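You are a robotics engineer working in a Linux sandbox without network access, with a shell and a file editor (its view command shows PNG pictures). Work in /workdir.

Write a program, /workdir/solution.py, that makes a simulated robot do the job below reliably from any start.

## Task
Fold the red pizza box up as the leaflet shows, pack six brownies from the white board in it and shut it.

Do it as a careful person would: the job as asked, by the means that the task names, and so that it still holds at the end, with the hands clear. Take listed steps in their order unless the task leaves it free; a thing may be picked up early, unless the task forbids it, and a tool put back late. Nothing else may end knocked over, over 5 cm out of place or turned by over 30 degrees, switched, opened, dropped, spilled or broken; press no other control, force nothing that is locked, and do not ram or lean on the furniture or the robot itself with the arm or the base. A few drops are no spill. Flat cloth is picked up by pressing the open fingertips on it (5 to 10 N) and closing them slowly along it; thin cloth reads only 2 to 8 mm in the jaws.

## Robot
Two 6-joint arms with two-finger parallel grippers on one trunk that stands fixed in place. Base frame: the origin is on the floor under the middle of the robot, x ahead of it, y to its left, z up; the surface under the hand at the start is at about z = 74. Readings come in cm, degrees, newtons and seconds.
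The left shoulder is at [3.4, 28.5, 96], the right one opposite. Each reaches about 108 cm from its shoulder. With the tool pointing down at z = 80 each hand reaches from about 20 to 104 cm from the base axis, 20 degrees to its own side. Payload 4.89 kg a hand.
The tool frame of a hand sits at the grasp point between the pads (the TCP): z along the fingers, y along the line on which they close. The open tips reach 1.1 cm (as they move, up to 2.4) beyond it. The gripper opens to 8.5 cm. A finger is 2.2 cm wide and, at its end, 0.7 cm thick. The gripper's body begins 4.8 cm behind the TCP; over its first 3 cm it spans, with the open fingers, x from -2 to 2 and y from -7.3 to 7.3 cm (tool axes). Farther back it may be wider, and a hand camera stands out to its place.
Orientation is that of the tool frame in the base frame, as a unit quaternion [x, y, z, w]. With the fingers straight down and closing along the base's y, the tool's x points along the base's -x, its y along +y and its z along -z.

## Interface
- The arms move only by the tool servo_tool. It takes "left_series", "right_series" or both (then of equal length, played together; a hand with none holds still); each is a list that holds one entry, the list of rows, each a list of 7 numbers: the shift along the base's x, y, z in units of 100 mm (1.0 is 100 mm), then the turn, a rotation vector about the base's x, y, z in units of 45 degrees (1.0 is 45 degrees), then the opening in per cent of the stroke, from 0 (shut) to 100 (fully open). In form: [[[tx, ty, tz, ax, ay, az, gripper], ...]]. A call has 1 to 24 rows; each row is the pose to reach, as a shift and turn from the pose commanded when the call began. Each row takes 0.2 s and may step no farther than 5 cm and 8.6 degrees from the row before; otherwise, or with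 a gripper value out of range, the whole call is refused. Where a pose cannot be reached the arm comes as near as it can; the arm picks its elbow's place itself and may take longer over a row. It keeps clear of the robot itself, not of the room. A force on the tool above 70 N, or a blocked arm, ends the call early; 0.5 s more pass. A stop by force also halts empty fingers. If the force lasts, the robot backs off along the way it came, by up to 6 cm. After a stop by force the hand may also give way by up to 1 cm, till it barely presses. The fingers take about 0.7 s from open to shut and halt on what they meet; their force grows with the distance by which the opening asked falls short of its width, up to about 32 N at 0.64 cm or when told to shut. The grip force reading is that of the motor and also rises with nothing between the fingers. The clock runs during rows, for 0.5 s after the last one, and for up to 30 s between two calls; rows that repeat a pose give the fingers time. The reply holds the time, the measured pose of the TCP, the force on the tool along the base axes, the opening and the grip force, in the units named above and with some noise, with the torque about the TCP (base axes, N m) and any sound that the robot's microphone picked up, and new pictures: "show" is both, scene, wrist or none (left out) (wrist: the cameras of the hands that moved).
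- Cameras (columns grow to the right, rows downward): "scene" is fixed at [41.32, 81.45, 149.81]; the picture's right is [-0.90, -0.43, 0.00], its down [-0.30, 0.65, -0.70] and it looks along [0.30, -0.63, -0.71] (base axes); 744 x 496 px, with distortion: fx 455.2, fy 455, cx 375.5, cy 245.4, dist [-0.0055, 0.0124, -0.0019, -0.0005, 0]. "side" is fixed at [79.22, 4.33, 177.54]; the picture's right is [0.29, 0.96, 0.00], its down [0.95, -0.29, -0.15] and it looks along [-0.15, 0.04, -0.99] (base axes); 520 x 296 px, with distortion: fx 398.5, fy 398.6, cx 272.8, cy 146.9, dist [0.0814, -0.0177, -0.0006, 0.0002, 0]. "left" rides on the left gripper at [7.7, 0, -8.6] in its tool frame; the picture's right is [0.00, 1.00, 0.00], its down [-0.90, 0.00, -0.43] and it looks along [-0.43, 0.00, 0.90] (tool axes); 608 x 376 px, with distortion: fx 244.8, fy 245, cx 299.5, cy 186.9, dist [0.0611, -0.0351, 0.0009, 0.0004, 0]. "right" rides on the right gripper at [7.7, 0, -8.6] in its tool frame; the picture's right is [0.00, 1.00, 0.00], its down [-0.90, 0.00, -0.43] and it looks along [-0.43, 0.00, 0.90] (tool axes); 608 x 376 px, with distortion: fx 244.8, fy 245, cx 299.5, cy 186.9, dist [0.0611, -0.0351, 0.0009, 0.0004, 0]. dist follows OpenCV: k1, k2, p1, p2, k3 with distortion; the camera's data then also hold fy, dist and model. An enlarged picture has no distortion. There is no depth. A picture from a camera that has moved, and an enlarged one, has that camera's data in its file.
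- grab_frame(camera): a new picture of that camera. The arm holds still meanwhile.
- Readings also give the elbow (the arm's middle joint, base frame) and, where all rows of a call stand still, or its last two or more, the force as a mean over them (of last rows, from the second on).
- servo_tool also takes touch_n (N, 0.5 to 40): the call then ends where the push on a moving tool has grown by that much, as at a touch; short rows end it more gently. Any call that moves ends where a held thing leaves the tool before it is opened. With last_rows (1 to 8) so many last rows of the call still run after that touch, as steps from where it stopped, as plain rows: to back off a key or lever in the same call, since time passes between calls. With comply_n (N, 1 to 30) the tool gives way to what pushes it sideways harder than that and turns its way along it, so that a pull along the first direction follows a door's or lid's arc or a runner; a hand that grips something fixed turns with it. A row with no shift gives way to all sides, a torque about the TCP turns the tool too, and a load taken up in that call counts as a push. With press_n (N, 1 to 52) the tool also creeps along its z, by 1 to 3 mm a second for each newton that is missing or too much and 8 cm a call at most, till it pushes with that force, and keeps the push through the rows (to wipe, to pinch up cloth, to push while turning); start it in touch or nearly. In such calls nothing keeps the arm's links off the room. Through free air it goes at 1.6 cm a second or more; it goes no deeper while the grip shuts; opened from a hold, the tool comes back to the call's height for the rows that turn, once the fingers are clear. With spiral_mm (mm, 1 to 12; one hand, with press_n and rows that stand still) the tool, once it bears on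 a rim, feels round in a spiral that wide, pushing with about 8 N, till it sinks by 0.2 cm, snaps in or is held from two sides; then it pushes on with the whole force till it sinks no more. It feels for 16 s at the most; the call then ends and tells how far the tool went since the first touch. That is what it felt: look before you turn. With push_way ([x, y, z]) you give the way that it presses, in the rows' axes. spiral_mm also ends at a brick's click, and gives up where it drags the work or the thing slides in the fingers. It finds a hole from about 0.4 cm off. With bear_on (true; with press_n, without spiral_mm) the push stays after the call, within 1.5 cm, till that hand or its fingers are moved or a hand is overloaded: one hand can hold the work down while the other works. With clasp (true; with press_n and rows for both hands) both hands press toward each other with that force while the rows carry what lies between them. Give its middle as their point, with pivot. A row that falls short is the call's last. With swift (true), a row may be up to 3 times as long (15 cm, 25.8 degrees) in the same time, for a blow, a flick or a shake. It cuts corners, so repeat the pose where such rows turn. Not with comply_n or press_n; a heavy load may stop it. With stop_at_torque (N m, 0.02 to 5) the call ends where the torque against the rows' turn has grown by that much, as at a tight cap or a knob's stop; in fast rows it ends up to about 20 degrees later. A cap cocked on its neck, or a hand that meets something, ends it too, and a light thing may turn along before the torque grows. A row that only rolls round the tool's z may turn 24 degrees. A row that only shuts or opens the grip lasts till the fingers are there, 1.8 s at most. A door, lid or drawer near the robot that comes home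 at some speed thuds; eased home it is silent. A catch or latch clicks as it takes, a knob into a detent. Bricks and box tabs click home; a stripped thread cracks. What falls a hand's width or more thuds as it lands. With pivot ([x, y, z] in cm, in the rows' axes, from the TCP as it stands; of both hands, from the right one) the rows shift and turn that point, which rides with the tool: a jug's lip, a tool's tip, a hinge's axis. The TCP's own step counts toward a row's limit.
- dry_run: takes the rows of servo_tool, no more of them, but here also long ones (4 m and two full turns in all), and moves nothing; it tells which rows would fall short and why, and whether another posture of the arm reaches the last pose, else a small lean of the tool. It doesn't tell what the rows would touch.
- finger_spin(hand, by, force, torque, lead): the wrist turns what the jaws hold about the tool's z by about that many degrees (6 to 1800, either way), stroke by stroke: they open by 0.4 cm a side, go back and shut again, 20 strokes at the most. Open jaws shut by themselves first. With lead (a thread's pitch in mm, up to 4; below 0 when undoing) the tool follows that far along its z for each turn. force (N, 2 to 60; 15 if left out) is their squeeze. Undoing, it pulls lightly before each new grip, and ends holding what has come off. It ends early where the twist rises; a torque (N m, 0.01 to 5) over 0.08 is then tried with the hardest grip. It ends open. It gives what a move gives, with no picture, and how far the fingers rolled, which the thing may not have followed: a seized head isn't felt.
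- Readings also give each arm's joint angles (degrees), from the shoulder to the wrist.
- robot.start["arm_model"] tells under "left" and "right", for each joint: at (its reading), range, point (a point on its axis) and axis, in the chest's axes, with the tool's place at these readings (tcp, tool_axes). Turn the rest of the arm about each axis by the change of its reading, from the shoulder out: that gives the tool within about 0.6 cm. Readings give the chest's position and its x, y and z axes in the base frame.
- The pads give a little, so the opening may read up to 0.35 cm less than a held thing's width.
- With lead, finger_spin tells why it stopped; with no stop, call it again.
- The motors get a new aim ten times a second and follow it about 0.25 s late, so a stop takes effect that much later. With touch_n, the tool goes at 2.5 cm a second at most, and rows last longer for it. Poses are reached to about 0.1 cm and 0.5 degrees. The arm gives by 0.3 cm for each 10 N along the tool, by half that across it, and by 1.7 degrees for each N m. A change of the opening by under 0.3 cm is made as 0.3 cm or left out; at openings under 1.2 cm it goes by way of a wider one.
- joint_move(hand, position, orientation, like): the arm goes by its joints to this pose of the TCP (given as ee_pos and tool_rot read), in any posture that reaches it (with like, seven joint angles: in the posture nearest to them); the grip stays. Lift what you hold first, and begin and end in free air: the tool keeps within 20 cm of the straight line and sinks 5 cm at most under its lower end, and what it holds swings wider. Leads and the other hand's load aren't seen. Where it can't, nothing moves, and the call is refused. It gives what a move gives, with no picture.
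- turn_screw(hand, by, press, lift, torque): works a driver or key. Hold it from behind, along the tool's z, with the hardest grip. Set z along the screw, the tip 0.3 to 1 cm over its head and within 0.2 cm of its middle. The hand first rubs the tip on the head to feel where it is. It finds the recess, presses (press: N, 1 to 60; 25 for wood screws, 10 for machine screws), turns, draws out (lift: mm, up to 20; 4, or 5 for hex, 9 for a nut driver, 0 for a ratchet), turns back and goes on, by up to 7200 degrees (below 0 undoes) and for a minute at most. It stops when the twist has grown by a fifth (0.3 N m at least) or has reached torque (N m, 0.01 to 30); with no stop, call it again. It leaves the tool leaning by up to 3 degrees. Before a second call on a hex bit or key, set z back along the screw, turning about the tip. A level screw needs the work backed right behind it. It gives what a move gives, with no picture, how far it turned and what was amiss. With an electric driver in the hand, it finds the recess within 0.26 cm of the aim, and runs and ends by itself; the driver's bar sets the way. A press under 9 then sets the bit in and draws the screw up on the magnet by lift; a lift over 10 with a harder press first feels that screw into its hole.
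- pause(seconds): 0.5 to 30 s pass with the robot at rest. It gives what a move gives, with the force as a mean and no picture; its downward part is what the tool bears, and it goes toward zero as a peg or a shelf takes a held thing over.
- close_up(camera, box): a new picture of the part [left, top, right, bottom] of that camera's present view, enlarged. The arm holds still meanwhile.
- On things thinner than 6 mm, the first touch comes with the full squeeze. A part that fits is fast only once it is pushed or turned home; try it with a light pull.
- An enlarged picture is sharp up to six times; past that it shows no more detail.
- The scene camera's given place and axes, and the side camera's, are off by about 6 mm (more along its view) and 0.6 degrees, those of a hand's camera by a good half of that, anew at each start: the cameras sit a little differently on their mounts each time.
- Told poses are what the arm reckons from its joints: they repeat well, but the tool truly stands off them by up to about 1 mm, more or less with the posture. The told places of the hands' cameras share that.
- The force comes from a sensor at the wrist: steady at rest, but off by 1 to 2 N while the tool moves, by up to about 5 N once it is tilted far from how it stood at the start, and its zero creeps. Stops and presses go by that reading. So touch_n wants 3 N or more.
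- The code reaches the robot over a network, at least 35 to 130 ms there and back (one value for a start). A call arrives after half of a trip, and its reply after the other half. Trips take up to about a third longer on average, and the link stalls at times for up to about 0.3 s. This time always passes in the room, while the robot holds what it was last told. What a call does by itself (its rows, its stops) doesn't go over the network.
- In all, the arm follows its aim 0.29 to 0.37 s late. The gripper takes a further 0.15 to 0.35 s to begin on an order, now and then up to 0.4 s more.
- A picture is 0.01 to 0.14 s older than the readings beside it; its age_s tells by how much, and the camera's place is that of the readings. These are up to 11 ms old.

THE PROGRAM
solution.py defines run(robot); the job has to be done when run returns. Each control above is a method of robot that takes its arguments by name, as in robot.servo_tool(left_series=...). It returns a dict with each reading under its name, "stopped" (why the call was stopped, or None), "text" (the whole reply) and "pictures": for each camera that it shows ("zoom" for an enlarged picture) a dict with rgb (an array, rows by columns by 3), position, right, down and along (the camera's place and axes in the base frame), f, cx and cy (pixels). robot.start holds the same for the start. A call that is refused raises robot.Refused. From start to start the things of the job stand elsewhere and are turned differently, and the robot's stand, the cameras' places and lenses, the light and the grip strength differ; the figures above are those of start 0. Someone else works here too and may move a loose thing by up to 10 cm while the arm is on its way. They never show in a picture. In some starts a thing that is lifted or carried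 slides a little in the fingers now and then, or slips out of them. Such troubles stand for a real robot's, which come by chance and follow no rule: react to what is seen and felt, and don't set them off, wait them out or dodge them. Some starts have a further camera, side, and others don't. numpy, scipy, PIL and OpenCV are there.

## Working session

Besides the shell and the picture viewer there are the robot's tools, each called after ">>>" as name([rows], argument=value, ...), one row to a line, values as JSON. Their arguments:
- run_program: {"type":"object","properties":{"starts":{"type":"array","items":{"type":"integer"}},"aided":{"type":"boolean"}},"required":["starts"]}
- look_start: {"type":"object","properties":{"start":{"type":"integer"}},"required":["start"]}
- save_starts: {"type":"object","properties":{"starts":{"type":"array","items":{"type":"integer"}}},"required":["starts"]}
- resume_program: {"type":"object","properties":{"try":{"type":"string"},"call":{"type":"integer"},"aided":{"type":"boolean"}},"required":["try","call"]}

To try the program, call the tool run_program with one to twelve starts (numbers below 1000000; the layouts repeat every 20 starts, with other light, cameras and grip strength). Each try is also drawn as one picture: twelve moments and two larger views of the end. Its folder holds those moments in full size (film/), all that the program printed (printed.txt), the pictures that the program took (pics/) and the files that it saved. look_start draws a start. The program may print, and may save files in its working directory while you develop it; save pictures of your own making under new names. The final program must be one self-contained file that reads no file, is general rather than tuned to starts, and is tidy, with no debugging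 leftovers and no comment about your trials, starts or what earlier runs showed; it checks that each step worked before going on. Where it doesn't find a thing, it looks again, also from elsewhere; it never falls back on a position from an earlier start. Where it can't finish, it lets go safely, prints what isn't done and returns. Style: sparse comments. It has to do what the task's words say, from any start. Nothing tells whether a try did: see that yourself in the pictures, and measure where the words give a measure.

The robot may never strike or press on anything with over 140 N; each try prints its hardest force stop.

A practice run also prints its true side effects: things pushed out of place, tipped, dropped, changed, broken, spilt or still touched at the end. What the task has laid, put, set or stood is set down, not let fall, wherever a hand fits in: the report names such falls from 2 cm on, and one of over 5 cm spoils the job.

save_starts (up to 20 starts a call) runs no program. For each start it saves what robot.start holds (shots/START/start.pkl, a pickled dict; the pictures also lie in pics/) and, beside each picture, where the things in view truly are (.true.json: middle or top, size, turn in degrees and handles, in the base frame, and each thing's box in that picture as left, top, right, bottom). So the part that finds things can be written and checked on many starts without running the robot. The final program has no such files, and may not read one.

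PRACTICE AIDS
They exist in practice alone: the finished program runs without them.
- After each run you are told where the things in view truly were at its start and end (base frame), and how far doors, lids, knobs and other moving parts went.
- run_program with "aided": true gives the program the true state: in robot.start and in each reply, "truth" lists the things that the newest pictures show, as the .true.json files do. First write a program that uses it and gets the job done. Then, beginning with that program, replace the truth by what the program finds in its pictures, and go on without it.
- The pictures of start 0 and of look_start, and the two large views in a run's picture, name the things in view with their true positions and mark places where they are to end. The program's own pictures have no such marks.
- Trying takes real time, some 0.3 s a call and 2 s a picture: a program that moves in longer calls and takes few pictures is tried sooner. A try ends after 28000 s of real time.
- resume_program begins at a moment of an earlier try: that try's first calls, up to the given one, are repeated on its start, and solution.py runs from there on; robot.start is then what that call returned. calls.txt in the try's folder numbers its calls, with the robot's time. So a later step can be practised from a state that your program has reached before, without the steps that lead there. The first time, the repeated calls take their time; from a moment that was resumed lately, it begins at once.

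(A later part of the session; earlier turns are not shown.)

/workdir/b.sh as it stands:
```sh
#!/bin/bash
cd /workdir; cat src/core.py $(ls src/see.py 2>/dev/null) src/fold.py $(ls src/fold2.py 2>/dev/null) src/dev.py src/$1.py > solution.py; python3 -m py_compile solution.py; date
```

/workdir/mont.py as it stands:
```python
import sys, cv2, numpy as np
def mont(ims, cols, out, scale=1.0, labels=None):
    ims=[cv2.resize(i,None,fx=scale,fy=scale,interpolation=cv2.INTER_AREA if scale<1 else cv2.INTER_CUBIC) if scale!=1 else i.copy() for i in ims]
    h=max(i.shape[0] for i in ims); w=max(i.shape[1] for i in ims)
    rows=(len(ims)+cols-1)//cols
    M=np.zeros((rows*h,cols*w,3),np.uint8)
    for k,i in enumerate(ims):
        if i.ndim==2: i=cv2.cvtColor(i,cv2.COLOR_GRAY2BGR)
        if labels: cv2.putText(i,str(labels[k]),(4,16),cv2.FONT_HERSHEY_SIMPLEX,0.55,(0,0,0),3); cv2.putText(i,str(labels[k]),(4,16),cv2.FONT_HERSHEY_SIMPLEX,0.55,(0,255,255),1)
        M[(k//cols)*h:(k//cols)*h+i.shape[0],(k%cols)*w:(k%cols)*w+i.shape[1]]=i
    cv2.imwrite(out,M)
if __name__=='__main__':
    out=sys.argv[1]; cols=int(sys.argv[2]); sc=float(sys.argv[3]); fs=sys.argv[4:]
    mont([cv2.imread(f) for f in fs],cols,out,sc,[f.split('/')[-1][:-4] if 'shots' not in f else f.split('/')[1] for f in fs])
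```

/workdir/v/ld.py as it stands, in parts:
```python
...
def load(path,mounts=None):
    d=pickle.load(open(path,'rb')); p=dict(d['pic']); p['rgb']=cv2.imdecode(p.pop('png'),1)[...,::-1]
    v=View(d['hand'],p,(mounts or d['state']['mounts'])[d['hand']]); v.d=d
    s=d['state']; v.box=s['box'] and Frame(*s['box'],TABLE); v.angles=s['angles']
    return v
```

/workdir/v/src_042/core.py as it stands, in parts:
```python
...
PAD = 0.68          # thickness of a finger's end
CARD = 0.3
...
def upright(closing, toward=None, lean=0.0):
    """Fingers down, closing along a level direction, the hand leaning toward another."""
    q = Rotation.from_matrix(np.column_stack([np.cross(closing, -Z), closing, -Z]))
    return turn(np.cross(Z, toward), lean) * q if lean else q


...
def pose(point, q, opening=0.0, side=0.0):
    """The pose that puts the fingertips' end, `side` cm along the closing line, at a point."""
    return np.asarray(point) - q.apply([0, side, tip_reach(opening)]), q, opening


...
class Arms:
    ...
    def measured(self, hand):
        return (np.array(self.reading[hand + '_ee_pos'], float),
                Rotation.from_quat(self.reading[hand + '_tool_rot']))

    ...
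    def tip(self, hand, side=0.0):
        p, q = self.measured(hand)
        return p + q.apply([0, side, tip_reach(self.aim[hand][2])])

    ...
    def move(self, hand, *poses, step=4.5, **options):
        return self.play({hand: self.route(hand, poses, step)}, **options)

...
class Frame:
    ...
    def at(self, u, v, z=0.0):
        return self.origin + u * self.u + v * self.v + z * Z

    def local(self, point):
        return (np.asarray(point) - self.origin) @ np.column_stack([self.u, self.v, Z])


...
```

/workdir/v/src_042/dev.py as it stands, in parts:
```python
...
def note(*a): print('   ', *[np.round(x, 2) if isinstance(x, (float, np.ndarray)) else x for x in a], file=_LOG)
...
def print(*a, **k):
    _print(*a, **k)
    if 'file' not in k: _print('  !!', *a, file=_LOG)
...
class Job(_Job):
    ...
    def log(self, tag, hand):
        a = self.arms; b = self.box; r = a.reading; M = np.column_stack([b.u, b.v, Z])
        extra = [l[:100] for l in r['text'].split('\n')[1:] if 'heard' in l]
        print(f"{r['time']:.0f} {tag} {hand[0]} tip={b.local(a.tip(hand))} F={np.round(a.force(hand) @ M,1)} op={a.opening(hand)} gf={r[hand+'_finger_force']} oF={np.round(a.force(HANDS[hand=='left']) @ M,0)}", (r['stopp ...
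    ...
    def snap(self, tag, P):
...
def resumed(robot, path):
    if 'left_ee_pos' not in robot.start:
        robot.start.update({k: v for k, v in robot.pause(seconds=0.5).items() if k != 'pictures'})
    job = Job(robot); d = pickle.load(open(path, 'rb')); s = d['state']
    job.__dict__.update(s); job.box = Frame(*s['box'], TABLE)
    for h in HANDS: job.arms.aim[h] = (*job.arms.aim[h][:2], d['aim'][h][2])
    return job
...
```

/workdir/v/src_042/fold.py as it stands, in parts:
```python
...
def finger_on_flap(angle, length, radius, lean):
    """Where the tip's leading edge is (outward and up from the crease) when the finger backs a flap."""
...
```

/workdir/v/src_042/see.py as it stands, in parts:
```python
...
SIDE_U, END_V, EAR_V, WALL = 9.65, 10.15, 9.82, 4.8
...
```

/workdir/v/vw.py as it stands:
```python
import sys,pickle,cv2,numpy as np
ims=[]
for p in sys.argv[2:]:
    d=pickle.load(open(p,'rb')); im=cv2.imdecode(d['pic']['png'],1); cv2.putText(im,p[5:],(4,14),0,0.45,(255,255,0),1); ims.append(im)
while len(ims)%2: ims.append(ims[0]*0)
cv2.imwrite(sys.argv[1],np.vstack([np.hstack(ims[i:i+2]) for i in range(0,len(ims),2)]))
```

```bash
cd /workdir && sed -n '/stock/,$p' runs/042_start4/log.txt | cut -c1-230 | head -120; cat runs/042_start4/printed.txt
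```

```text
    stock 0 3 [(np.float32(0.68), [0.4, -27.9]), (np.float32(0.67), [1.5, -20.2]), (np.float32(0.6), [8.1, -29.1])]
    over 0.5798997 [ 64.55 -15.45  75.  ] [-0.04 -0.19  0.  ] -10.5
380 ground r tip=[  1.55 -20.39   1.  ] F=[-0.3 -0.2  1.2] op=6.24 gf=0.2 oF=[-1.  0.  0.] stopped in row 10 (right hand): the force on the tool change
383 brownie r tip=[  1.56 -20.4    1.41] F=[ 0.  -0.8  1. ] op=4.16 gf=1.8 oF=[-1.  0. -0.] 
    nut [np.float64(-0.016693790723264032)]
    nut [np.float64(-0.10668372776866104)]
  !! brownie: stopped in row 10 (right hand): the held thing left the tool; the commanded pose is now the measured one
393 look#38 r [63.04  4.93] -0.0 q=102/107=0.95 d=0.05 err=[ 0.14 -0.07] -0.0 
    stock 1 2 [(np.float32(0.59), [5.5, 3.6]), (np.float32(0.67), [0.4, -27.9]), (np.float32(0.6), [8.2, -29.1])]
    over 0.62807375 [ 63.37 -23.34  75.  ] [-0.1  -0.36  0.  ] -13.5
399 ground r tip=[  0.35 -28.23   1.01] F=[0.7 0.6 2.1] op=6.24 gf=0.2 oF=[-1.  0. -1.] stopped in row 10 (right hand): the force on the tool change
402 brownie r tip=[  0.31 -28.27   1.4 ] F=[-0.4  0.1  0.4] op=3.96 gf=2.6 oF=[-1.  0. -0.] 
    nut [np.float64(-0.1391987072577386)]
    nut [np.float64(-0.1609209428322353)]
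    nut [np.float64(0.27388500015956396)]
406 look#42 r [63.02  4.88] -0.1 q=75/107=0.70 d=0.04 err=[ 0.12 -0.12] -0.1 
408 set r tip=[-0.01  3.99  1.35] F=[ 0.3  0.3 -0.3] op=3.96 gf=2.8 oF=[-1.  0. -1.] 
412 look#43 r [63.07  4.93] 0.0 q=99/105=0.94 d=0.05 err=[ 0.17 -0.07] 0.0 
    stock 2 2 [(np.float32(0.59), [0.1, 3.6]), (np.float32(0.56), [5.5, 3.7]), (np.float32(0.59), [8.1, -29.1]), (np.float32(0.3), [15.9, -30.3])]
    over 0.64062035 [ 65.97 -23.55  75.  ] [-5.21  0.62  0.  ] -3.0
    over 0.65932196 [ 62.6  -22.89  75.  ] [-3.37  0.67  0.  ] -3.0
    over 0.5700636 [ 62.47 -22.86  75.  ] [-0.12  0.03  0.  ] -3.0
422 ground r tip=[ -0.61 -27.84   1.01] F=[-0.3 -0.8  1.9] op=6.24 gf=0.0 oF=[-1. -0. -0.] stopped in row 10 (right hand): the force on the tool change
425 brownie r tip=[ -0.64 -27.8    1.41] F=[0.2 0.3 0.9] op=4.16 gf=1.3 oF=[-1.  0. -0.] 
    nut [np.float64(-0.16407347572496922)]
    nut [np.float64(-0.14104867322410047)]
    nut [np.float64(-0.11895126530176725)]
429 look#49 r [63.07  4.85] -0.1 q=124/172=0.72 d=0.04 err=[ 0.17 -0.15] -0.1 
431 set r tip=[-5.4   3.97  0.86] F=[ 0.5 -0.1 -0.1] op=4.12 gf=1.7 oF=[-1. -0. -0.] 
435 look#50 r [63.06  4.92] -0.1 q=98/104=0.94 d=0.05 err=[ 0.16 -0.08] -0.1 
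    stock 3 0 [(np.float32(0.6), [5.5, 3.7]), (np.float32(0.56), [0.1, 3.6]), (np.float32(0.51), [-5.1, 3.5])]
    over 0.56383634 [ 72.5  -16.65  75.  ] [-0.12  0.09  0.  ] -6.0
443 ground r tip=[  9.41 -21.58   0.99] F=[-0.2  0.8  1.2] op=6.24 gf=0.2 oF=[-1. -0. -0.] stopped in row 10 (right hand): the force on the tool change
446 brownie r tip=[  9.48 -21.52   1.4 ] F=[-0.2  0.4 -0.3] op=4.16 gf=1.2 oF=[-1. -0. -0.] 
    nut [np.float64(-0.04848282572656329)]
    nut [np.float64(-0.10733277269542467)]
  !! brownie: stopped in row 7 (right hand): the held thing left the tool; the commanded pose is now the measured one
455 look#55 r [63.02  4.93] -0.0 q=98/104=0.94 d=0.05 err=[ 0.12 -0.07] -0.0 
    stock 4 0 [(np.float32(0.59), [0.2, 3.6]), (np.float32(0.59), [5.4, 3.7]), (np.float32(0.51), [-5.1, 3.5]), (np.float32(0.5), [6.2, -6.7])]
    over 0.5561754 [ 80.36 -17.8   75.  ] [-0.08  0.04  0.  ] -4.5
463 ground r tip=[ 17.29 -22.75   1.01] F=[-0.3  1.1  1.2] op=6.24 gf=0.0 oF=[-1.  0. -0.] stopped in row 10 (right hand): the force on the tool change
466 brownie r tip=[ 17.39 -22.68   1.34] F=[-0.1  1.1  0. ] op=4.0 gf=2.6 oF=[-1. -0. -0.] 
    nut [np.float64(-0.12003654488168439)]
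    nut [np.float64(-0.11899101796003246)]
    nut [np.float64(-0.12819944764045915)]
470 look#60 r [63.01  4.9 ] -0.1 q=74/95=0.78 d=0.04 err=[ 0.11 -0.1 ] -0.1 
472 set r tip=[ 0.05 -2.89  0.8 ] F=[-0.4  0.5  0.1] op=4.0 gf=2.7 oF=[-1. -0. -0.] 
476 look#61 r [63.07  4.91] -0.0 q=100/106=0.94 d=0.06 err=[ 0.17 -0.09] -0.0 
    stock 5 0 [(np.float32(0.59), [0.1, 3.6]), (np.float32(0.59), [5.4, 3.7]), (np.float32(0.5), [-5.0, 3.5]), (np.float32(0.5), [0.1, -3.1]), (np.float32(0.48), [6.2, -6.8])]
    over 0.5740278 [ 79.23 -25.75  75.  ] [0.   0.06 0.  ] -13.5
484 ground r tip=[ 16.21 -30.6    0.97] F=[-0.8 -0.9  1.9] op=6.24 gf=0.3 oF=[-1.  0. -0.] stopped in row 10 (right hand): the force on the tool change
487 brownie r tip=[ 16.16 -30.63   1.4 ] F=[0.2 0.7 0.8] op=4.08 gf=1.7 oF=[-1.  0.  0.] 
    nut [np.float64(0.007860364557677222)]
    nut [np.float64(-0.006114363516288445)]
    nut [np.float64(-0.05126450816638186)]
492 look#66 r [63.02  4.92] -0.1 q=100/144=0.69 d=0.04 err=[ 0.12 -0.08] -0.1 
494 set r tip=[-5.36 -2.92  0.91] F=[-0.3  0.9 -0.6] op=4.08 gf=1.5 oF=[-1. -0. -0.] 
498 look#67 r [63.07  4.94] -0.0 q=98/106=0.92 d=0.06 err=[ 0.17 -0.06] -0.0 
    stock 6 0 [(np.float32(0.6), [5.5, 3.7]), (np.float32(0.59), [0.1, 3.6]), (np.float32(0.58), [-5.2, -3.1]), (np.float32(0.52), [0.2, -3.1]), (np.float32(0.5), [-5.0, 3.5]), (np.float32(0.48), [6.2, -6.8])]
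501 look#68 r [63.06  4.94] 0.0 q=99/106=0.93 d=0.05 err=[ 0.16 -0.06] 0.0 
507 lid up l tip=[-0.04  8.02 16.02] F=[-0.4  0.9 -0.6] op=0.0 gf=24.9 oF=[-2.  1.  1.] 
    [4] cradled: FWg=58 lid=23 flap=100 NWg=59 FBE=92 back=89 ([63.1, 5.0, 74.1], -1.0, 0)
513 squeezed l tip=[ 6.84  5.67 15.29] F=[ 5.1  1.  -2.1] op=4.84 gf=3.0 oF=[-8.  1.  1.] 
513 squeezed r tip=[-9.82  3.94 14.95] F=[-8.2  1.1  1. ] op=0.0 gf=24.7 oF=[ 5.  1. -2.] 
    [5] squeezed: FWg=97 NWg=111 lid=23 flap=100 FBE=92 NBE=90 ([62.6, 4.9, 74.1], -2.0, 0)
516 carried l tip=[ 6.6  -0.73  9.26] F=[4.9 0.8 3.1] op=4.88 gf=3.3 oF=[-7.  1. -0.] 
516 carried r tip=[-9.8  -2.07  7.72] F=[-7.3  0.5 -0.4] op=0.0 gf=27.0 oF=[5. 1. 3.] 
    [6] carried: FWg=96 NWg=110 lid=63 flap=100 FBE=92 ([62.7, 4.5, 74.2], -2.0, 0)
    [7] over: lid=64 flap=100 NWg=87 FWg=87 back=90 ([63.2, 4.5, 74.1], -2.0, 0)
526 lid down l tip=[-0.08 -2.21  5.93] F=[0.3 0.5 1.1] op=0.0 gf=24.6 oF=[-2.  2.  1.] stopped in row 8 (left hand): the force on the tool changed 
528 pressed l tip=[-0.08 -2.24  5.77] F=[-3.2  0.9 12.1] op=0.0 gf=25.0 oF=[-2.  2.  1.] 
    [8] pressed: lid=86 flap=99 NWg=88 FWg=88 ([63.2, 4.5, 74.1], -2.0, 0)
541 look#69 l [63.51  4.43] -2.0 q=94/112=0.84 d=0.07 err=[ 0.31 -0.07] -0.0 lid=92/86
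  !! The box is folded, packed with six brownies and shut.
    [9] end: lid=86 back=90 NBE=90 NWg=88 FBE=92 flap=99 ([63.2, 4.5, 74.1], -2.0, 0)
brownie: stopped in row 10 (right hand): the held thing left the tool; the commanded pose is now the measured one
brownie: stopped in row 7 (right hand): the held thing left the tool; the commanded pose is now the measured one
The box is folded, packed with six brownies and shut.
```

```bash
cd /workdir/v && python3 vw.py o.png ../runs/042_start13/view057.pkl ../runs/042_start13/view058.pkl ../runs/042_start13/view059.pkl ../runs/042_start13/view060.pkl; python3 - <<'E'
import pickle
for n in (58,59):
    d=pickle.load(open(f'../runs/042_start13/view{n:03d}.pkl','rb'))
    for t in d['truth']:
        if 'brown' in t['name'] or 'board' in t['name']: print(n,{k:v for k,v in t.items() if k!='box'})
E
```

```text
58 {'name': 'brownie', 'centre': [50.5, -3.0, 75.5], 'size': [4.5, 4.5, 2.5], 'yaw': 85.0, 'tilt': 0, 'foot_top_z': [74.3, 76.8]}
58 {'name': 'brownie', 'centre': [53.7, 5.8, 75.5], 'size': [4.5, 4.5, 2.5], 'yaw': 89.0, 'tilt': 0, 'foot_top_z': [74.3, 76.8]}
58 {'name': 'brownie', 'centre': [48.2, 5.8, 75.5], 'size': [4.5, 4.5, 2.5], 'yaw': 89.0, 'tilt': 0, 'foot_top_z': [74.3, 76.8]}
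58 {'name': 'brownie', 'centre': [42.8, 5.9, 75.5], 'size': [4.5, 4.5, 2.5], 'yaw': 89.0, 'tilt': 0, 'foot_top_z': [74.3, 76.8]}
58 {'name': 'brownie', 'centre': [49.5, -11.9, 75.2], 'size': [4.5, 4.5, 2.5], 'yaw': 96.0, 'tilt': 0, 'foot_top_z': [74.0, 76.5]}
58 {'name': 'brownie', 'centre': [60.9, -22.7, 76.2], 'size': [4.5, 4.5, 2.5], 'yaw': 80.0, 'tilt': 0, 'foot_top_z': [75.0, 77.5]}
59 {'name': 'brownie', 'centre': [50.5, -3.0, 75.5], 'size': [4.5, 4.5, 2.5], 'yaw': 85.0, 'tilt': 0, 'foot_top_z': [74.3, 76.8]}
59 {'name': 'brownie', 'centre': [53.7, 5.8, 75.5], 'size': [4.5, 4.5, 2.5], 'yaw': 89.0, 'tilt': 0, 'foot_top_z': [74.3, 76.8]}
59 {'name': 'brownie', 'centre': [48.2, 5.8, 75.5], 'size': [4.5, 4.5, 2.5], 'yaw': 89.0, 'tilt': 0, 'foot_top_z': [74.3, 76.8]}
59 {'name': 'brownie', 'centre': [42.8, 5.9, 75.5], 'size': [4.5, 4.5, 2.5], 'yaw': 89.0, 'tilt': 0, 'foot_top_z': [74.3, 76.8]}
59 {'name': 'brownie', 'centre': [49.5, -11.9, 75.2], 'size': [4.5, 4.5, 2.5], 'yaw': 96.0, 'tilt': 0, 'foot_top_z': [74.0, 76.5]}
59 {'name': 'brownie', 'centre': [60.9, -22.7, 76.2], 'size': [4.5, 4.5, 2.5], 'yaw': 80.0, 'tilt': 0, 'foot_top_z': [75.0, 77.5]}
59 {'name': 'white board', 'centre': [52.2, -24.8, 74.5], 'size': [17.0, 25.0, 1.0], 'yaw': -103.0, 'tilt': 0, 'foot_top_z': [74.0, 75.0]}
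```

View /workdir/v/o.png

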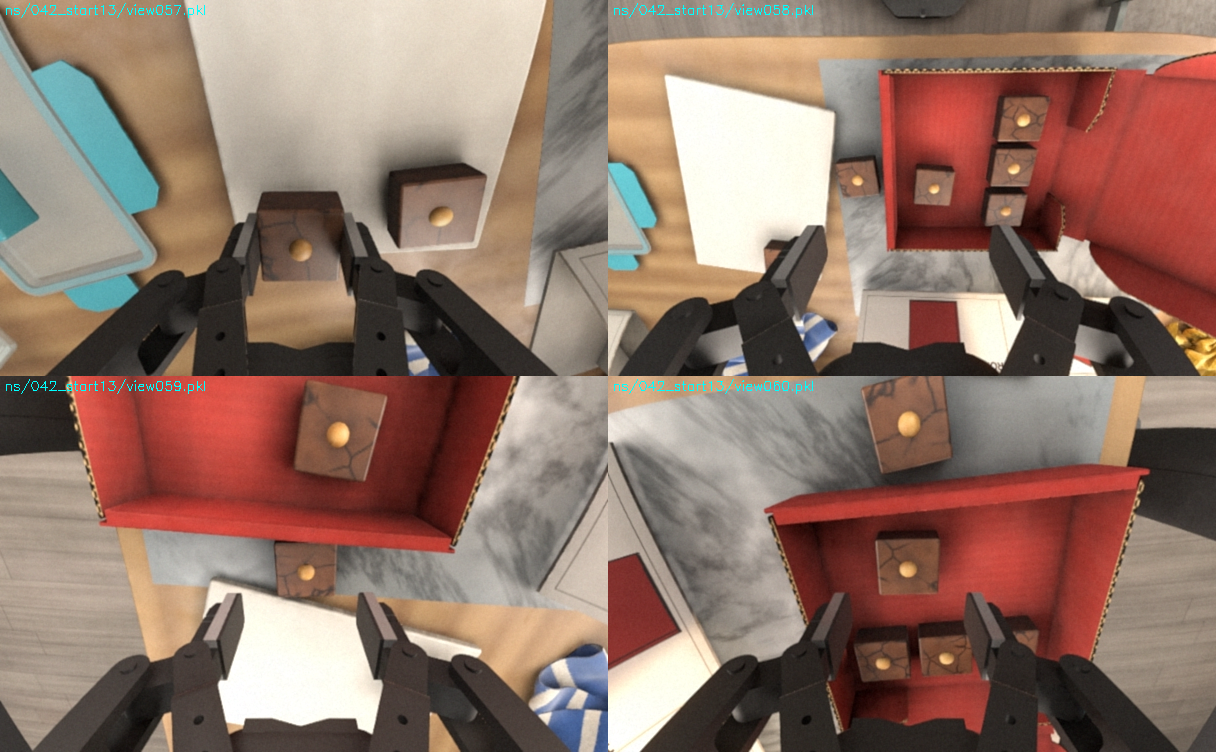

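```bash
cd /workdir && sed -n 44,62p runs/042_start14/calls.txt | cut -c1-260; grep -n -m40 -E "felt|risen|peak|far wall|FW=|NW=" runs/042_start14/log.txt | cut -c1-200 | head -24; for s in 0 2 3 4 5 6 7 11 12 13 14 18; do echo "== $s"; grep -E "roll|taken|pinched|inner wall" runs/042_start$s/log.txt | cut -c1-170; done
```

```text
44 66.5 s servo_tool
45 66.5 s grab_frame
46 68.1 s servo_tool
47 69.5 s servo_tool
48 71.4 s servo_tool
49 71.5 s grab_frame
50 73.8 s servo_tool
51 75.5 s servo_tool
52 78.5 s servo_tool
53 80.0 s servo_tool
54 83.0 s servo_tool
55 85.5 s servo_tool
56 86.6 s servo_tool
57 88.1 s servo_tool
58 89.3 s servo_tool
59 91.2 s servo_tool
60 91.3 s grab_frame
61 92.6 s servo_tool
62 94.0 s servo_tool
17:34 risen l tip=[-13.69   1.14   2.14] F=[-16.7   2.2   2.7] op=0.0 gf=23.2 oF=[ 4.  4. 41.] 
18:    felt -0.84 15
19:40 peak l tip=[-7.22  1.02  2.74] F=[-5.1  1.   3.3] op=0.0 gf=23.6 oF=[ 4.  2. 42.] 
20:50 look#12 l [46.56 22.91] 8.9 q=110/143=0.77 d=0.08 err=[-0.04  0.01] -0.1 NW=77/77
29:83 risen l tip=[13.96  1.03  2.47] F=[15.2 -0.1  1.4] op=0.0 gf=21.8 oF=[-3.  5. 43.] 
30:    felt -0.37 15
31:  !! far wall: stopped in row 3 (left hand): the force on the tool passed its limit at 70 N (the readings are from after the stop); the commanded pose is now the measured one
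32:91 look#16 l [46.12 23.59] -0.1 q=115/149=0.77 d=0.09 err=[-0.08  0.09] -0.1 FW=41/42
34:102 peak l tip=[8.1  0.96 2.86] F=[ 6.7 -1.7  1.4] op=0.0 gf=23.0 oF=[-3.  6. 43.] 
35:112 look#17 l [46.09 23.56] -0.1 q=113/145=0.78 d=0.09 err=[-0.11  0.06] -0.1 FW=74/74
51:184 risen r tip=[  0.08 -19.5    2.42] F=[ -0.2 -16.2   5.2] op=0.0 gf=16.1 oF=[ 2.  3. 36.] 
52:    felt -0.82 15
59:    [1] taken: inner=68 top=10 NFE=105 front=94 FFE=106 FW=75 NW=76 FBE=90 ([46.2, 23.0, 74.1], 0.0, 0)
67:    [2] taken: inner=76 top=4 NFE=93 front=89 FFE=96 FW=75 NW=76 FBE=90 ([47.3, 24.8, 74.1], -6.0, 0)
69:    [3] roll: NFE=90 inner=108 FFE=90 front=90 top=13 FW=82 NW=82 FBE=90 ([48.4, 24.0, 74.1], -14.0, 0)
72:    [4] pinched: NFE=90 top=38 inner=124 front=90 FFE=90 NW=87 FW=87 FBE=90 ([47.4, 24.6, 74.1], -7.0, 0)
82:296 risen l tip=[-12.89  23.99   1.8 ] F=[-15.9   3.6   1. ] op=0.0 gf=23.5 oF=[ 2.  1. 44.] 
83:    felt -0.59 -3
84:302 peak l tip=[-8.81 24.    2.69] F=[-5.5  0.5 -1. ] op=0.0 gf=22.8 oF=[ 1.  1. 46.] 
90:319 risen l tip=[12.5  24.14  2.  ] F=[16.8  2.8  1.7] op=0.0 gf=23.4 oF=[-4. -1. 45.] 
91:    felt -0.72 15
92:325 peak l tip=[ 8.62 24.06  2.63] F=[ 6.9 -0.2 -1.1] op=0.0 gf=23.4 oF=[-4. -1. 45.] 
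97:342 risen l tip=[ 0.1  37.69  2.11] F=[ 1.4 17.8  5.9] op=0.0 gf=23.4 oF=[-3. -4. 45.] 
98:    felt -0.57 15
== 0
222 pinched r tip=[  0.02 -16.07   2.65] F=[-1.8 -3.4  0.3] op=0.32 gf=26.6 oF=[-2.  4. 36.] 
237 roll r tip=[-3.45 -7.14  6.95] F=[-1.  -0.7  9.8] op=0.0 gf=22.0 oF=[-2.  3. 36.] 
242 taken l tip=[ 5.05 -5.74  6.94] F=[-4.1  7.5 19. ] op=0.0 gf=22.3 oF=[-0. -1.  1.] 
    [1] taken: inner=71 top=8 NFE=95 front=89 FFE=96 FW=75 NW=75 FBE=91 ([63.0, 19.6, 74.1], 0.0, 0)
249 roll l tip=[ 5.46 -7.14  4.69] F=[ 0.9 18.9 35.7] op=0.0 gf=22.1 oF=[-1. -6. -1.] 
    [2] roll: NFE=99 inner=95 FFE=100 top=8 front=92 FW=82 NW=82 FBE=91 ([64.1, 18.6, 74.1], -8.0, 0)
255 pinched r tip=[-4.93 -9.72  2.76] F=[ 1.1 -1.9  9.5] op=1.88 gf=21.1 oF=[-1.  3.  1.] 
258 pinched r tip=[-4.97 -9.79  2.32] F=[ 0.5 -2.   3.1] op=0.92 gf=31.1 oF=[ 0.  2. -0.] 
    [3] pinched: NFE=90 top=56 inner=123 front=91 FFE=90 NW=88 FW=88 NBE=92 ([62.7, 19.9, 74.2], 1.0, 0)
== 2
181 pinched r tip=[  0.04 -16.08   2.6 ] F=[-1.6 -0.3 -0.4] op=0.28 gf=25.5 oF=[-1.  4. 36.] 
196 roll r tip=[-3.43 -7.24  7.01] F=[ 0.1  2.3 11.7] op=0.0 gf=21.0 oF=[ 0.  1. 35.] 
201 taken l tip=[ 5.03 -5.77  6.89] F=[-5.5  5.6 19.4] op=0.0 gf=21.2 oF=[ 2.  1. -1.] 
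    [1] taken: inner=75 top=5 NFE=94 front=88 FFE=95 FW=75 NW=75 FBE=92 ([48.2, 13.3, 74.1], 0.0, 0)
207 roll l tip=[ 5.18 -7.65  3.33] F=[1.2 3.5 9.8] op=0.0 gf=24.8 oF=[ 0. -3. -1.] 
    [2] roll: NFE=90 inner=108 FFE=90 front=90 top=13 FW=82 NW=82 FBE=92 ([49.4, 12.3, 74.1], -8.0, 0)
212 pinched r tip=[-4.89 -9.8   2.68] F=[-0.2 -1.  14. ] op=2.23 gf=27.2 oF=[-1.  1.  0.] 
214 pinched r tip=[-4.95 -9.94  2.24] F=[-0.2 -1.1  4.3] op=0.99 gf=21.3 oF=[-0.  0.  1.] 
    [3] pinched: NFE=90 top=56 inner=123 front=91 FFE=90 NW=88 FW=88 FBE=92 ([48.1, 13.2, 74.2], 1.0, 0)
== 3
184 pinched r tip=[ -0.01 -16.06   2.71] F=[ 0.2  0.2 -0.3] op=0.28 gf=32.3 oF=[ 0.  2. 36.] 
199 roll r tip=[-3.49 -7.19  7.03] F=[-2.3  0.7 10.3] op=0.0 gf=27.9 oF=[ 1.  1. 36.] 
204 taken l tip=[ 5.01 -5.81  6.99] F=[-5.4  5.3 21.2] op=0.0 gf=27.8 oF=[-0.  0. -1.] 
    [1] taken: inner=74 top=6 NFE=93 front=88 FFE=94 FW=75 NW=76 FBE=90 ([52.8, 16.5, 74.1], 0.0, 0)
210 roll l tip=[ 5.18 -7.52  3.42] F=[ 1.9  7.  11.7] op=0.0 gf=28.2 oF=[-2. -2.  0.] 
    [2] roll: NFE=90 inner=108 FFE=90 front=89 top=15 FW=82 NW=82 FBE=90 ([53.9, 15.7, 74.1], -7.0, 0)
215 pinched r tip=[-4.92 -9.64  3.04] F=[-1.3  1.7 20.5] op=2.56 gf=29.1 oF=[1. 0. 1.] 
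218 pinched r tip=[-4.88 -9.94  2.5 ] F=[ 2.1 -2.5 11.2] op=1.12 gf=20.7 oF=[ 0. -0.  0.] 
    [3] pinched: NFE=90 top=52 inner=124 front=91 FFE=90 NW=87 FW=87 FBE=90 ([52.7, 16.3, 74.2], 0.0, 0)
== 4
183 pinched r tip=[  0.01 -16.06   2.69] F=[-1.3 -2.1  1.2] op=0.28 gf=29.7 oF=[-2.  2. 36.] 
197 roll r tip=[-3.48 -7.18  7.03] F=[-2.7  0.9 13. ] op=0.0 gf=24.9 oF=[-1.  1. 35.] 
203 taken l tip=[ 5.04 -5.82  6.98] F=[-4.   3.9 20.7] op=0.0 gf=25.2 oF=[-1.  1.  1.] 
    [1] taken: inner=74 top=6 NFE=94 front=88 FFE=94 FW=75 NW=75 FBE=92 ([62.9, 14.7, 74.1], 0.0, 0)
209 roll l tip=[ 5.11 -7.56  3.34] F=[-1.6  6.  10.1] op=0.0 gf=25.2 oF=[-1. -1.  1.] 
    [2] roll: NFE=90 inner=108 FFE=90 front=89 top=14 FW=82 NW=82 FBE=92 ([64.0, 13.9, 74.1], -8.0, 0)
214 pinched r tip=[-4.83 -9.83  2.71] F=[-0.  -2.2 13.1] op=1.88 gf=29.0 oF=[-1. -0.  0.] 
217 pinched r tip=[-4.87 -9.86  2.34] F=[-0.3 -1.7  5. ] op=0.92 gf=34.8 oF=[-0. -0.  0.] 
    [3] pinched: NFE=90 top=57 inner=122 front=91 FFE=90 NW=88 FW=88 FBE=92 ([62.9, 14.6, 74.2], 0.0, 0)
== 5
210 pinched r tip=[ -0.04 -16.02   2.66] F=[-0.2  2.4  0.3] op=0.3 gf=29.9 oF=[ 2.  5. 35.] 
224 roll r tip=[-3.54 -7.19  7.04] F=[-2.1 -0.4 12.8] op=0.0 gf=25.0 oF=[ 1.  3. 34.] 
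230 taken l tip=[ 5.11 -5.89  6.91] F=[ 0.7  3.7 16.5] op=0.0 gf=25.4 oF=[-0. -0.  0.] 
    [1] taken: inner=75 top=5 NFE=90 front=86 FFE=92 FW=75 NW=76 FBE=92 ([62.9, 12.3, 74.1], 0.0, 0)
236 roll l tip=[ 5.11 -7.6   3.41] F=[3.  5.  8.5] op=0.0 gf=28.2 oF=[-1. -2.  1.] 
    [2] roll: NFE=90 inner=107 FFE=90 front=90 top=13 FW=82 NW=82 FBE=92 ([64.3, 11.4, 74.1], -11.0, 0)
241 pinched r tip=[-4.84 -9.75  3.15] F=[-1.1  0.3 19.4] op=2.59 gf=27.6 oF=[ 2. -0. -0.] 
243 pinched r tip=[-4.83 -9.96  2.66] F=[ 1.6 -4.1 10.3] op=1.52 gf=19.4 oF=[ 1. -0.  1.] 
    [3] pinched: NFE=90 top=42 inner=124 front=90 FFE=90 NW=87 FW=87 FBE=92 ([62.8, 12.0, 74.1], 0.0, 0)
== 6
189 pinched r tip=[ -0.03 -16.13   2.68] F=[ 1.4 -3.4  0.5] op=0.27 gf=25.6 oF=[-1.  3. 37.] 
204 roll r tip=[-3.51 -7.14  7.03] F=[-1.7 -0.3 11. ] op=0.0 gf=20.9 oF=[-1.  3. 36.] 
209 taken l tip=[ 5.03 -5.86  6.86] F=[-5.6  5.6 21.8] op=0.0 gf=21.4 oF=[-0. -1. -1.] 
    [1] taken: inner=75 top=6 NFE=94 front=88 FFE=94 FW=75 NW=76 FBE=92 ([52.7, 19.8, 74.1], 0.0, 0)
216 roll l tip=[ 5.13 -7.54  3.36] F=[-1.2  6.3 11.5] op=0.0 gf=21.5 oF=[-1. -3. -0.] 
    [2] roll: NFE=90 inner=108 FFE=90 front=89 top=15 FW=82 NW=82 FBE=92 ([53.8, 19.0, 74.1], -7.0, 0)
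221 pinched r tip=[-4.88 -9.81  2.78] F=[-2.1 -2.4 14. ] op=2.04 gf=27.1 oF=[-2.  0.  2.] 
224 pinched r tip=[-4.94 -9.87  2.41] F=[-1.2 -3.7  7.1] op=1.05 gf=20.9 oF=[-1.  0.  1.] 
    [3] pinched: NFE=90 top=53 inner=123 front=91 FFE=90 NW=87 FW=87 NBE=91 ([52.6, 19.7, 74.1], 1.0, 0)
== 7
== 11
181 pinched r tip=[ -0.02 -16.11   2.66] F=[-1.8 -2.9  0.2] op=0.29 gf=27.5 oF=[-0.  3. 36.] 
195 roll r tip=[-3.54 -7.18  7.07] F=[-3.9  0.2 12.3] op=0.0 gf=23.0 oF=[-1.  1. 36.] 
201 taken l tip=[ 5.11 -5.79  6.68] F=[-1.5  2.4 13.3] op=0.0 gf=22.6 oF=[-1. -1.  0.] 
    [1] taken: inner=73 top=6 NFE=94 front=89 FFE=96 FW=75 NW=75 FBE=90 ([63.1, 23.3, 74.1], 0.0, 0)
207 roll l tip=[ 5.47 -7.17  4.46] F=[ 1.7 14.7 32.9] op=0.0 gf=22.9 oF=[-1. -5.  1.] 
    [2] roll: NFE=98 inner=96 front=92 FFE=100 top=6 FW=82 NW=81 FBE=90 ([64.4, 22.4, 74.1], -9.0, 0)
212 pinched r tip=[-4.91 -9.79  3.13] F=[-2.2 -2.  17.1] op=2.4 gf=24.4 oF=[-0.  0.  0.] 
  !! inner wall: test abort
235 roll r tip=[-3.48 -6.63  5.79] F=[-4.1 -4.2 20.7] op=0.0 gf=22.7 oF=[ 0. -4. 30.] 
241 taken l tip=[ 5.21 -6.49  4.85] F=[-3.9 12.3 30.8] op=0.0 gf=23.0 oF=[-1. -1.  0.] 
    [3] taken: inner=78 top=23 FFE=126 NFE=121 front=92 FW=87 NW=86 FBE=90 ([62.8, 22.8, 74.1], 0.0, 0)
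248 roll l tip=[ 5.39 -7.14  4.29] F=[-0.8 14.4 30.4] op=0.0 gf=23.3 oF=[ 0. -9.  3.] 
    [4] roll: NFE=118 FFE=124 inner=91 top=17 front=92 NW=90 FW=92 FBE=90 ([63.4, 22.7, 74.1], -3.0, 0)
252 pinched r tip=[-4.97 -9.61  2.73] F=[-3.6  2.4  7.2] op=4.84 gf=28.2 oF=[ 0.  1. 22.] 
253 pinched r tip=[-4.86 -9.7   2.7 ] F=[-1.3 -0.3  8.5] op=4.8 gf=26.1 oF=[-0.  0.  0.] 
    [5] pinched: NFE=89 inner=107 top=6 front=88 FFE=113 NW=82 FW=92 NBE=90 ([63.0, 21.9, 74.2], -1.0, 0)
  !! inner wall: the two walls did not come together
277 roll r tip=[-3.48 -6.59  5.88] F=[-5.2 -3.2 21.3] op=0.0 gf=23.1 oF=[-0. -3. 30.] 
283 taken l tip=[ 5.19 -6.52  5.02] F=[-5.2 11.7 33.2] op=0.0 gf=22.9 oF=[-2. -1.  1.] 
    [6] taken: inner=78 top=21 FFE=122 NFE=118 front=92 FW=85 NW=84 FBE=90 ([63.8, 20.1, 74.1], 1.0, 0)
290 roll l tip=[ 5.03 -7.77  3.04] F=[-0.4  1.4  2.7] op=0.0 gf=26.6 oF=[-1. -1. -1.] 
    [7] roll: NFE=89 FFE=89 inner=102 front=88 top=29 FW=84 NW=84 FBE=90 ([64.6, 20.3, 74.1], -5.0, 0)
295 pinched r tip=[-5.01 -9.92  2.7 ] F=[-0.2 -3.7 10.1] op=1.51 gf=17.1 oF=[-0.  0. -0.] 
297 pinched r tip=[-5.01 -9.96  2.49] F=[ 0.3 -2.2  7.4] op=0.92 gf=23.1 oF=[0. 0. 0.] 
    [8] pinched: NFE=90 top=56 inner=122 front=91 FFE=90 NW=88 FW=88 NBE=90 ([63.5, 20.8, 74.2], 2.0, 0)
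== 12
== 13
207 pinched r tip=[ -0.05 -16.17   2.65] F=[-0.5 -5.3 -0.6] op=0.28 gf=28.6 oF=[-1.  2. 36.] 
222 roll r tip=[-3.57 -7.13  6.92] F=[-0.4 -0.4  9.7] op=0.0 gf=23.2 oF=[-0.  1. 36.] 
226 taken l tip=[ 5.09 -5.86  6.7 ] F=[ 0.4  2.7 12.1] op=0.0 gf=24.2 oF=[-0. -1. -1.] 
    [1] taken: inner=72 top=7 NFE=99 front=92 FFE=100 FW=76 NW=76 FBE=92 ([48.0, 11.2, 74.1], 0.0, 0)
233 roll l tip=[ 5.4  -7.09  4.7 ] F=[ 0.9 17.7 38.8] op=0.0 gf=24.3 oF=[-1. -7. -2.] 
    [2] roll: NFE=98 inner=96 FFE=99 front=92 top=6 NW=81 FW=82 FBE=92 ([49.1, 10.6, 74.1], -7.0, 0)
237 pinched r tip=[-4.88 -9.72  2.9 ] F=[-3.   1.2 17.6] op=2.55 gf=27.8 oF=[ 1. -1. -3.] 
239 pinched r tip=[-4.9  -9.89  2.37] F=[-0.4 -2.8  7.8] op=1.2 gf=19.7 oF=[ 0. -1. -1.] 
    [3] pinched: NFE=90 top=50 inner=124 front=91 FFE=90 NW=87 FW=87 NBE=90 ([47.9, 11.5, 74.2], 1.0, 0)
== 14
193 pinched r tip=[  0.   -15.97   2.59] F=[-1.7  1.7  0.8] op=0.29 gf=24.2 oF=[ 2.  2. 37.] 
207 roll r tip=[-3.47 -7.27  6.94] F=[-1.3 -0.3 12.2] op=0.0 gf=18.9 oF=[ 2.  2. 36.] 
212 taken l tip=[ 5.1  -5.85  6.68] F=[ 1.5  5.6 15. ] op=0.0 gf=19.3 oF=[-0. -1.  2.] 
    [1] taken: inner=68 top=10 NFE=105 front=94 FFE=106 FW=75 NW=76 FBE=90 ([46.2, 23.0, 74.1], 0.0, 0)
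  !! inner wall: stopped in row 7 (left hand): the force on the tool passed its limit at 75 N (the readings are from after the stop); the commanded pose is now the measur
239 roll r tip=[-3.56 -7.15  7.07] F=[-1.2  1.  13.7] op=0.0 gf=18.6 oF=[ 2. -4. 29.] 
244 taken l tip=[ 5.05 -5.74  6.75] F=[ 0.2  6.3 16.7] op=0.0 gf=19.1 oF=[-0. -0.  2.] 
    [2] taken: inner=76 top=4 NFE=93 front=89 FFE=96 FW=75 NW=76 FBE=90 ([47.3, 24.8, 74.1], -6.0, 0)
250 roll l tip=[ 5.15 -7.46  3.39] F=[2.7 8.4 8.5] op=0.0 gf=18.6 oF=[-2. -3.  1.] 
    [3] roll: NFE=90 inner=108 FFE=90 front=90 top=13 FW=82 NW=82 FBE=90 ([48.4, 24.0, 74.1], -14.0, 0)
254 pinched r tip=[-4.91 -9.6   3.04] F=[-3.3  0.2 17.3] op=2.67 gf=21.5 oF=[ 2.  2. -2.] 
257 pinched r tip=[-4.86 -9.83  2.69] F=[ 0.3 -2.5 10.8] op=1.59 gf=18.3 oF=[ 1.  1. -0.] 
    [4] pinched: NFE=90 top=38 inner=124 front=90 FFE=90 NW=87 FW=87 FBE=90 ([47.4, 24.6, 74.1], -7.0, 0)
== 18
```

```bash
cd /workdir && cat > src/p1.py <<'E'

def main(robot):
    job = resumed(robot, '/workdir/runs/042_start14/view016.pkl'); arms = job.arms; box = job.box
    job.half = 9
    arms.aim['left'] = (*arms.aim['left'][:2], 0.0)
    out = closing = box.u; length = WALL; lean = 15; side = -PAD
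    hinge = box.at(SIDE_U - 0.37, 1.0, CARD / 2)
    def finger(outward, up, lean):
        return pose(hinge + outward * out + up * Z, upright(closing, out, lean), side=side)
    job.log('start', 'left'); note(box.local(arms.tip('left', side)), box.local(arms.aim['left'][0]), box.local(arms.measured('left')[0]))
    job.snap('start', hinge + 3 * out)
    home = arms.aim['left']
    angles = np.linspace(36, 133, 13)
    rows = [finger(length + 0.9, 0.6, lean)] + [finger(*finger_on_flap(a, length, length - 1.2, lean), lean) for a in angles[:3]]
    for k, row in enumerate(rows[:3]):
        try: arms.move('left', row)
        except Failed as e: print(e)
        job.log(f'row{k}', 'left'); job.snap(f'row{k}', hinge + 3 * out)
    arms.move('left', finger(length + 1.5, 2, lean), home)
    job.snap('home', hinge + 3 * out)
    try: arms.move('left', *rows)
    except Failed as e: print(e)
    job.log('dyn', 'left'); job.snap('dyn', hinge + 3 * out)
E
./b.sh p1; sed -n 22,33p runs/042_start14/log.txt | cut -c1-200
```

```text
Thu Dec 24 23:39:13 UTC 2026
65 look#13 l [46.53 23.61] -0.4 q=136/151=0.90 d=0.07 err=[0.03 0.11] -0.4 
66 look#14 l [46.53 23.57] -0.4 q=133/151=0.88 d=0.07 err=[0.03 0.07] -0.4 
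71 bear r tip=[-0.06 -3.51  0.75] F=[-2.1  5.1 41.9] op=3.25 gf=4.9 oF=[ 1. -0.  0.] 
71 look#15 l [46.53 23.55] -0.4 q=123/151=0.81 d=0.08 err=[0.03 0.05] -0.4 
76 card l tip=[8.65 0.98 0.31] F=[ 0.8 -0.4  0.4] op=0.0 gf=22.1 oF=[-2.  5. 42.] stopped in row 6 (left hand): the force on the tool changed 
78 table l tip=[15.12  1.    0.02] F=[3.  1.  3.2] op=0.0 gf=21.5 oF=[-2.  5. 42.] 
80 edge l tip=[14.92  1.    0.01] F=[15.4 -0.5 -0.2] op=0.0 gf=21.7 oF=[-3.  4. 42.] 
83 risen l tip=[13.96  1.03  2.47] F=[15.2 -0.1  1.4] op=0.0 gf=21.8 oF=[-3.  5. 43.] 
    felt -0.37 15
  !! far wall: stopped in row 3 (left hand): the force on the tool passed its limit at 70 N (the readings are from after the stop); the commanded pose is now the measured one
91 look#16 l [46.12 23.59] -0.1 q=115/149=0.77 d=0.09 err=[-0.08  0.09] -0.1 FW=41/42
96 bear r tip=[ 0.2  -3.53  0.79] F=[-2.6  7.1 43.2] op=3.19 gf=4.1 oF=[ 1. -0.  0.] 
```

>>> resume_program(try="042_start14", call=55, aided=true)

```text
start 14: the program ran to its end; ended at 92 s after 12 calls; force stops 0; side effects: cake box is still touched; cake box right side is still touched; picture: runs/043_start14/film.png
truly, at the start (base frame, cm): red pizza box middle [46.1, 23.0, 74.1], turned 10.0 degrees; brownie middle [42.5, -22.5, 76.2], turned -1.0 degrees; red pizza box inside top [46.1, 23.1, 74.3], turned 10.0 degrees; brownie middle [50.5, -22.1, 76.2], turned 6.0 degrees; brownie middle [41.7, -6.5, 76.2], turned -2.0 degrees; brownie middle [50.1, -14.1, 76.2], turned 5.0 degrees; brownie middle [42.1, -14.5, 76.2], turned 8.0 degrees; brownie middle [49.7, -6.1, 76.2], turned 1.0 degrees; leaflet middle [74.4, 18.4, 87.3], turned -90.0 degrees; red pizza box right side middle [58.0, 25.1,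 74.1], turned to 0.0 degrees (shut 90.0, open 0.0); skinning box front clip middle [47.0, -30.1, 74.6], turned to 0.0 degrees (shut 0.0, open 90.0); skinning box left clip middle [57.3, -37.5, 74.6], turned to 0.0 degrees (shut 0.0, open 90.0); skinning box lid middle [47.0, -37.5, 75.7], turned -180.0 degrees; red pizza box right front ear middle [60.2, 12.5, 74.1], turned to -0.0 degrees (shut 90.0, open 0.0); red pizza box right back ear middle [55.8, 37.4, 74.1], turned to 0.0 degrees (shut 90.0, open 0.0); white board middle [46.1, -14.3, 74.5], turned -177.0 degrees
truly, at the end (base frame, cm): red pizza box middle [46.4, 23.4, 74.1], turned 0.0 degrees; brownie middle [42.5, -22.5, 76.2], turned -1.0 degrees; red pizza box inside top [46.4, 23.6, 74.3], turned 0.0 degrees; brownie middle [50.5, -22.1, 76.2], turned 6.0 degrees; brownie middle [41.7, -6.5, 76.2], turned -2.0 degrees; brownie middle [50.1, -14.1, 76.2], turned 5.0 degrees; brownie middle [42.1, -14.5, 76.2], turned 8.0 degrees; brownie middle [49.7, -6.1, 76.2], turned 1.0 degrees; red pizza box right side middle [57.5, 23.5, 76.1], turned to 53.9 degrees (shut 90.0, open 0.0); red pizza box front wall middle [46.5, 10.9, 74.1], turned to 0.0 degrees (shut 90.0, open 0.0); red pizza box wall top middle [46.5, 8.1, 74.2], turned to -0.0 degrees (shut 90.0, open 0.0); red pizza box left side middle [36.2, 23.4, 76.5], turned to 76.8 degrees (shut 90.0, open 0.0); red pizza box right back ear middle [57.4, 36.0, 76.1], turned to 0.2 degrees (shut 90.0, open 0.0); red pizza box left front ear middle [36.3, 10.7, 76.5], turned to 0.0 degrees (shut 90.0, open 0.0); red pizza box inner wall middle [46.5, 5.4, 74.2], turned to -0.0 degrees (shut 90.0, open 0.0); red pizza box right front ear middle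 [57.6, 10.7, 76.1], turned to 0.0 degrees (shut 90.0, open 0.0)
truly, parts that move: red pizza box right side turns from 90 (shut) to 0 (open) degrees: 0 at the start, 0 to 53.9 on the way, 53.9 at the end; skinning box front clip turns from 0 (shut) to 90 (open) degrees: 0 at the start, 0 to 0 on the way, 0 at the end; skinning box left clip turns from 0 (shut) to 90 (open) degrees: 0 at the start, 0 to 0 on the way, 0 at the end; red pizza box right front ear turns from 90 (shut) to 0 (open) degrees: -0 at the start, -0 to -0 on the way, 0 at the end; red pizza box right back ear turns from 90 (shut) to 0 (open) degrees: 0 at the start, 0 to 0.2 on the way, 0.2 at the end; red pizza box back wall turns from 90 (shut) to 0 (open) degrees: -0 at the start, -0 to 0.1 on the way, 0 at the end; red pizza box left side turns from 90 (shut) to 0 (open) degrees: 0 at the start, 0 to 132.7 on the way, 76.8 at the end; red pizza box left back ear turns from 90 (shut) to 0 (open) degrees: 0 at the start, 0 to 0.1 on the way, 0 at the end
```

```bash
cd /workdir; cat runs/043_start14/log.txt | cut -c1-200; python3 mont.py v/o.png 3 0.6 runs/043_start14/s0*.jpg
```

```text
86 start l tip=[14.85  1.    3.56] F=[ 1.6 -0.6 -1. ] op=0.0 gf=22.2 oF=[-4.  5. 42.] 
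    [14.19  1.    3.74] [15.49  1.    5.86] [15.49  1.    5.86]
    [1] start: FW=42 front=0 top=-0 NW=77 NFE=0 FBE=0 inner=-0 ([46.4, 23.5, 74.1], 0.0, 0)
87 row0 l tip=[15.71  0.97  0.8 ] F=[-1.4 -0.2  4.5] op=0.0 gf=22.0 oF=[-2.  5. 42.] 
    [2] row0: FW=42 front=0 top=-0 NW=77 FBE=0 NFE=0 inner=-0 FFE=0 ([46.4, 23.4, 74.1], 0.0, 0)
88 row1 l tip=[13.95  1.03  0.43] F=[ 1.4  0.2 -0.1] op=0.0 gf=21.8 oF=[-3.  4. 42.] 
    [3] row1: FW=42 front=0 top=-0 NW=77 FBE=0 NFE=0 inner=-0 FFE=0 ([46.4, 23.4, 74.1], 0.0, 0)
89 row2 l tip=[13.58  0.98  1.38] F=[ 2.1  0.3 -0.8] op=0.0 gf=22.3 oF=[-3.  4. 43.] 
    [4] row2: FW=48 front=0 top=-0 NW=77 FBE=0 NFE=0 inner=-0 FFE=0 ([46.4, 23.4, 74.1], 0.0, 0)
    [5] home: FW=42 front=0 top=-0 NW=77 NFE=0 FBE=0 inner=-0 FFE=0 ([46.4, 23.4, 74.1], 0.0, 0)
92 dyn l tip=[13.29  0.91  1.94] F=[ 2.2  0.1 -1.4] op=0.0 gf=22.0 oF=[-3.  4. 42.] 
    [6] dyn: FW=54 front=0 top=-0 NW=77 FBE=0 NFE=0 inner=-0 FFE=0 ([46.4, 23.4, 74.1], 0.0, 0)
```

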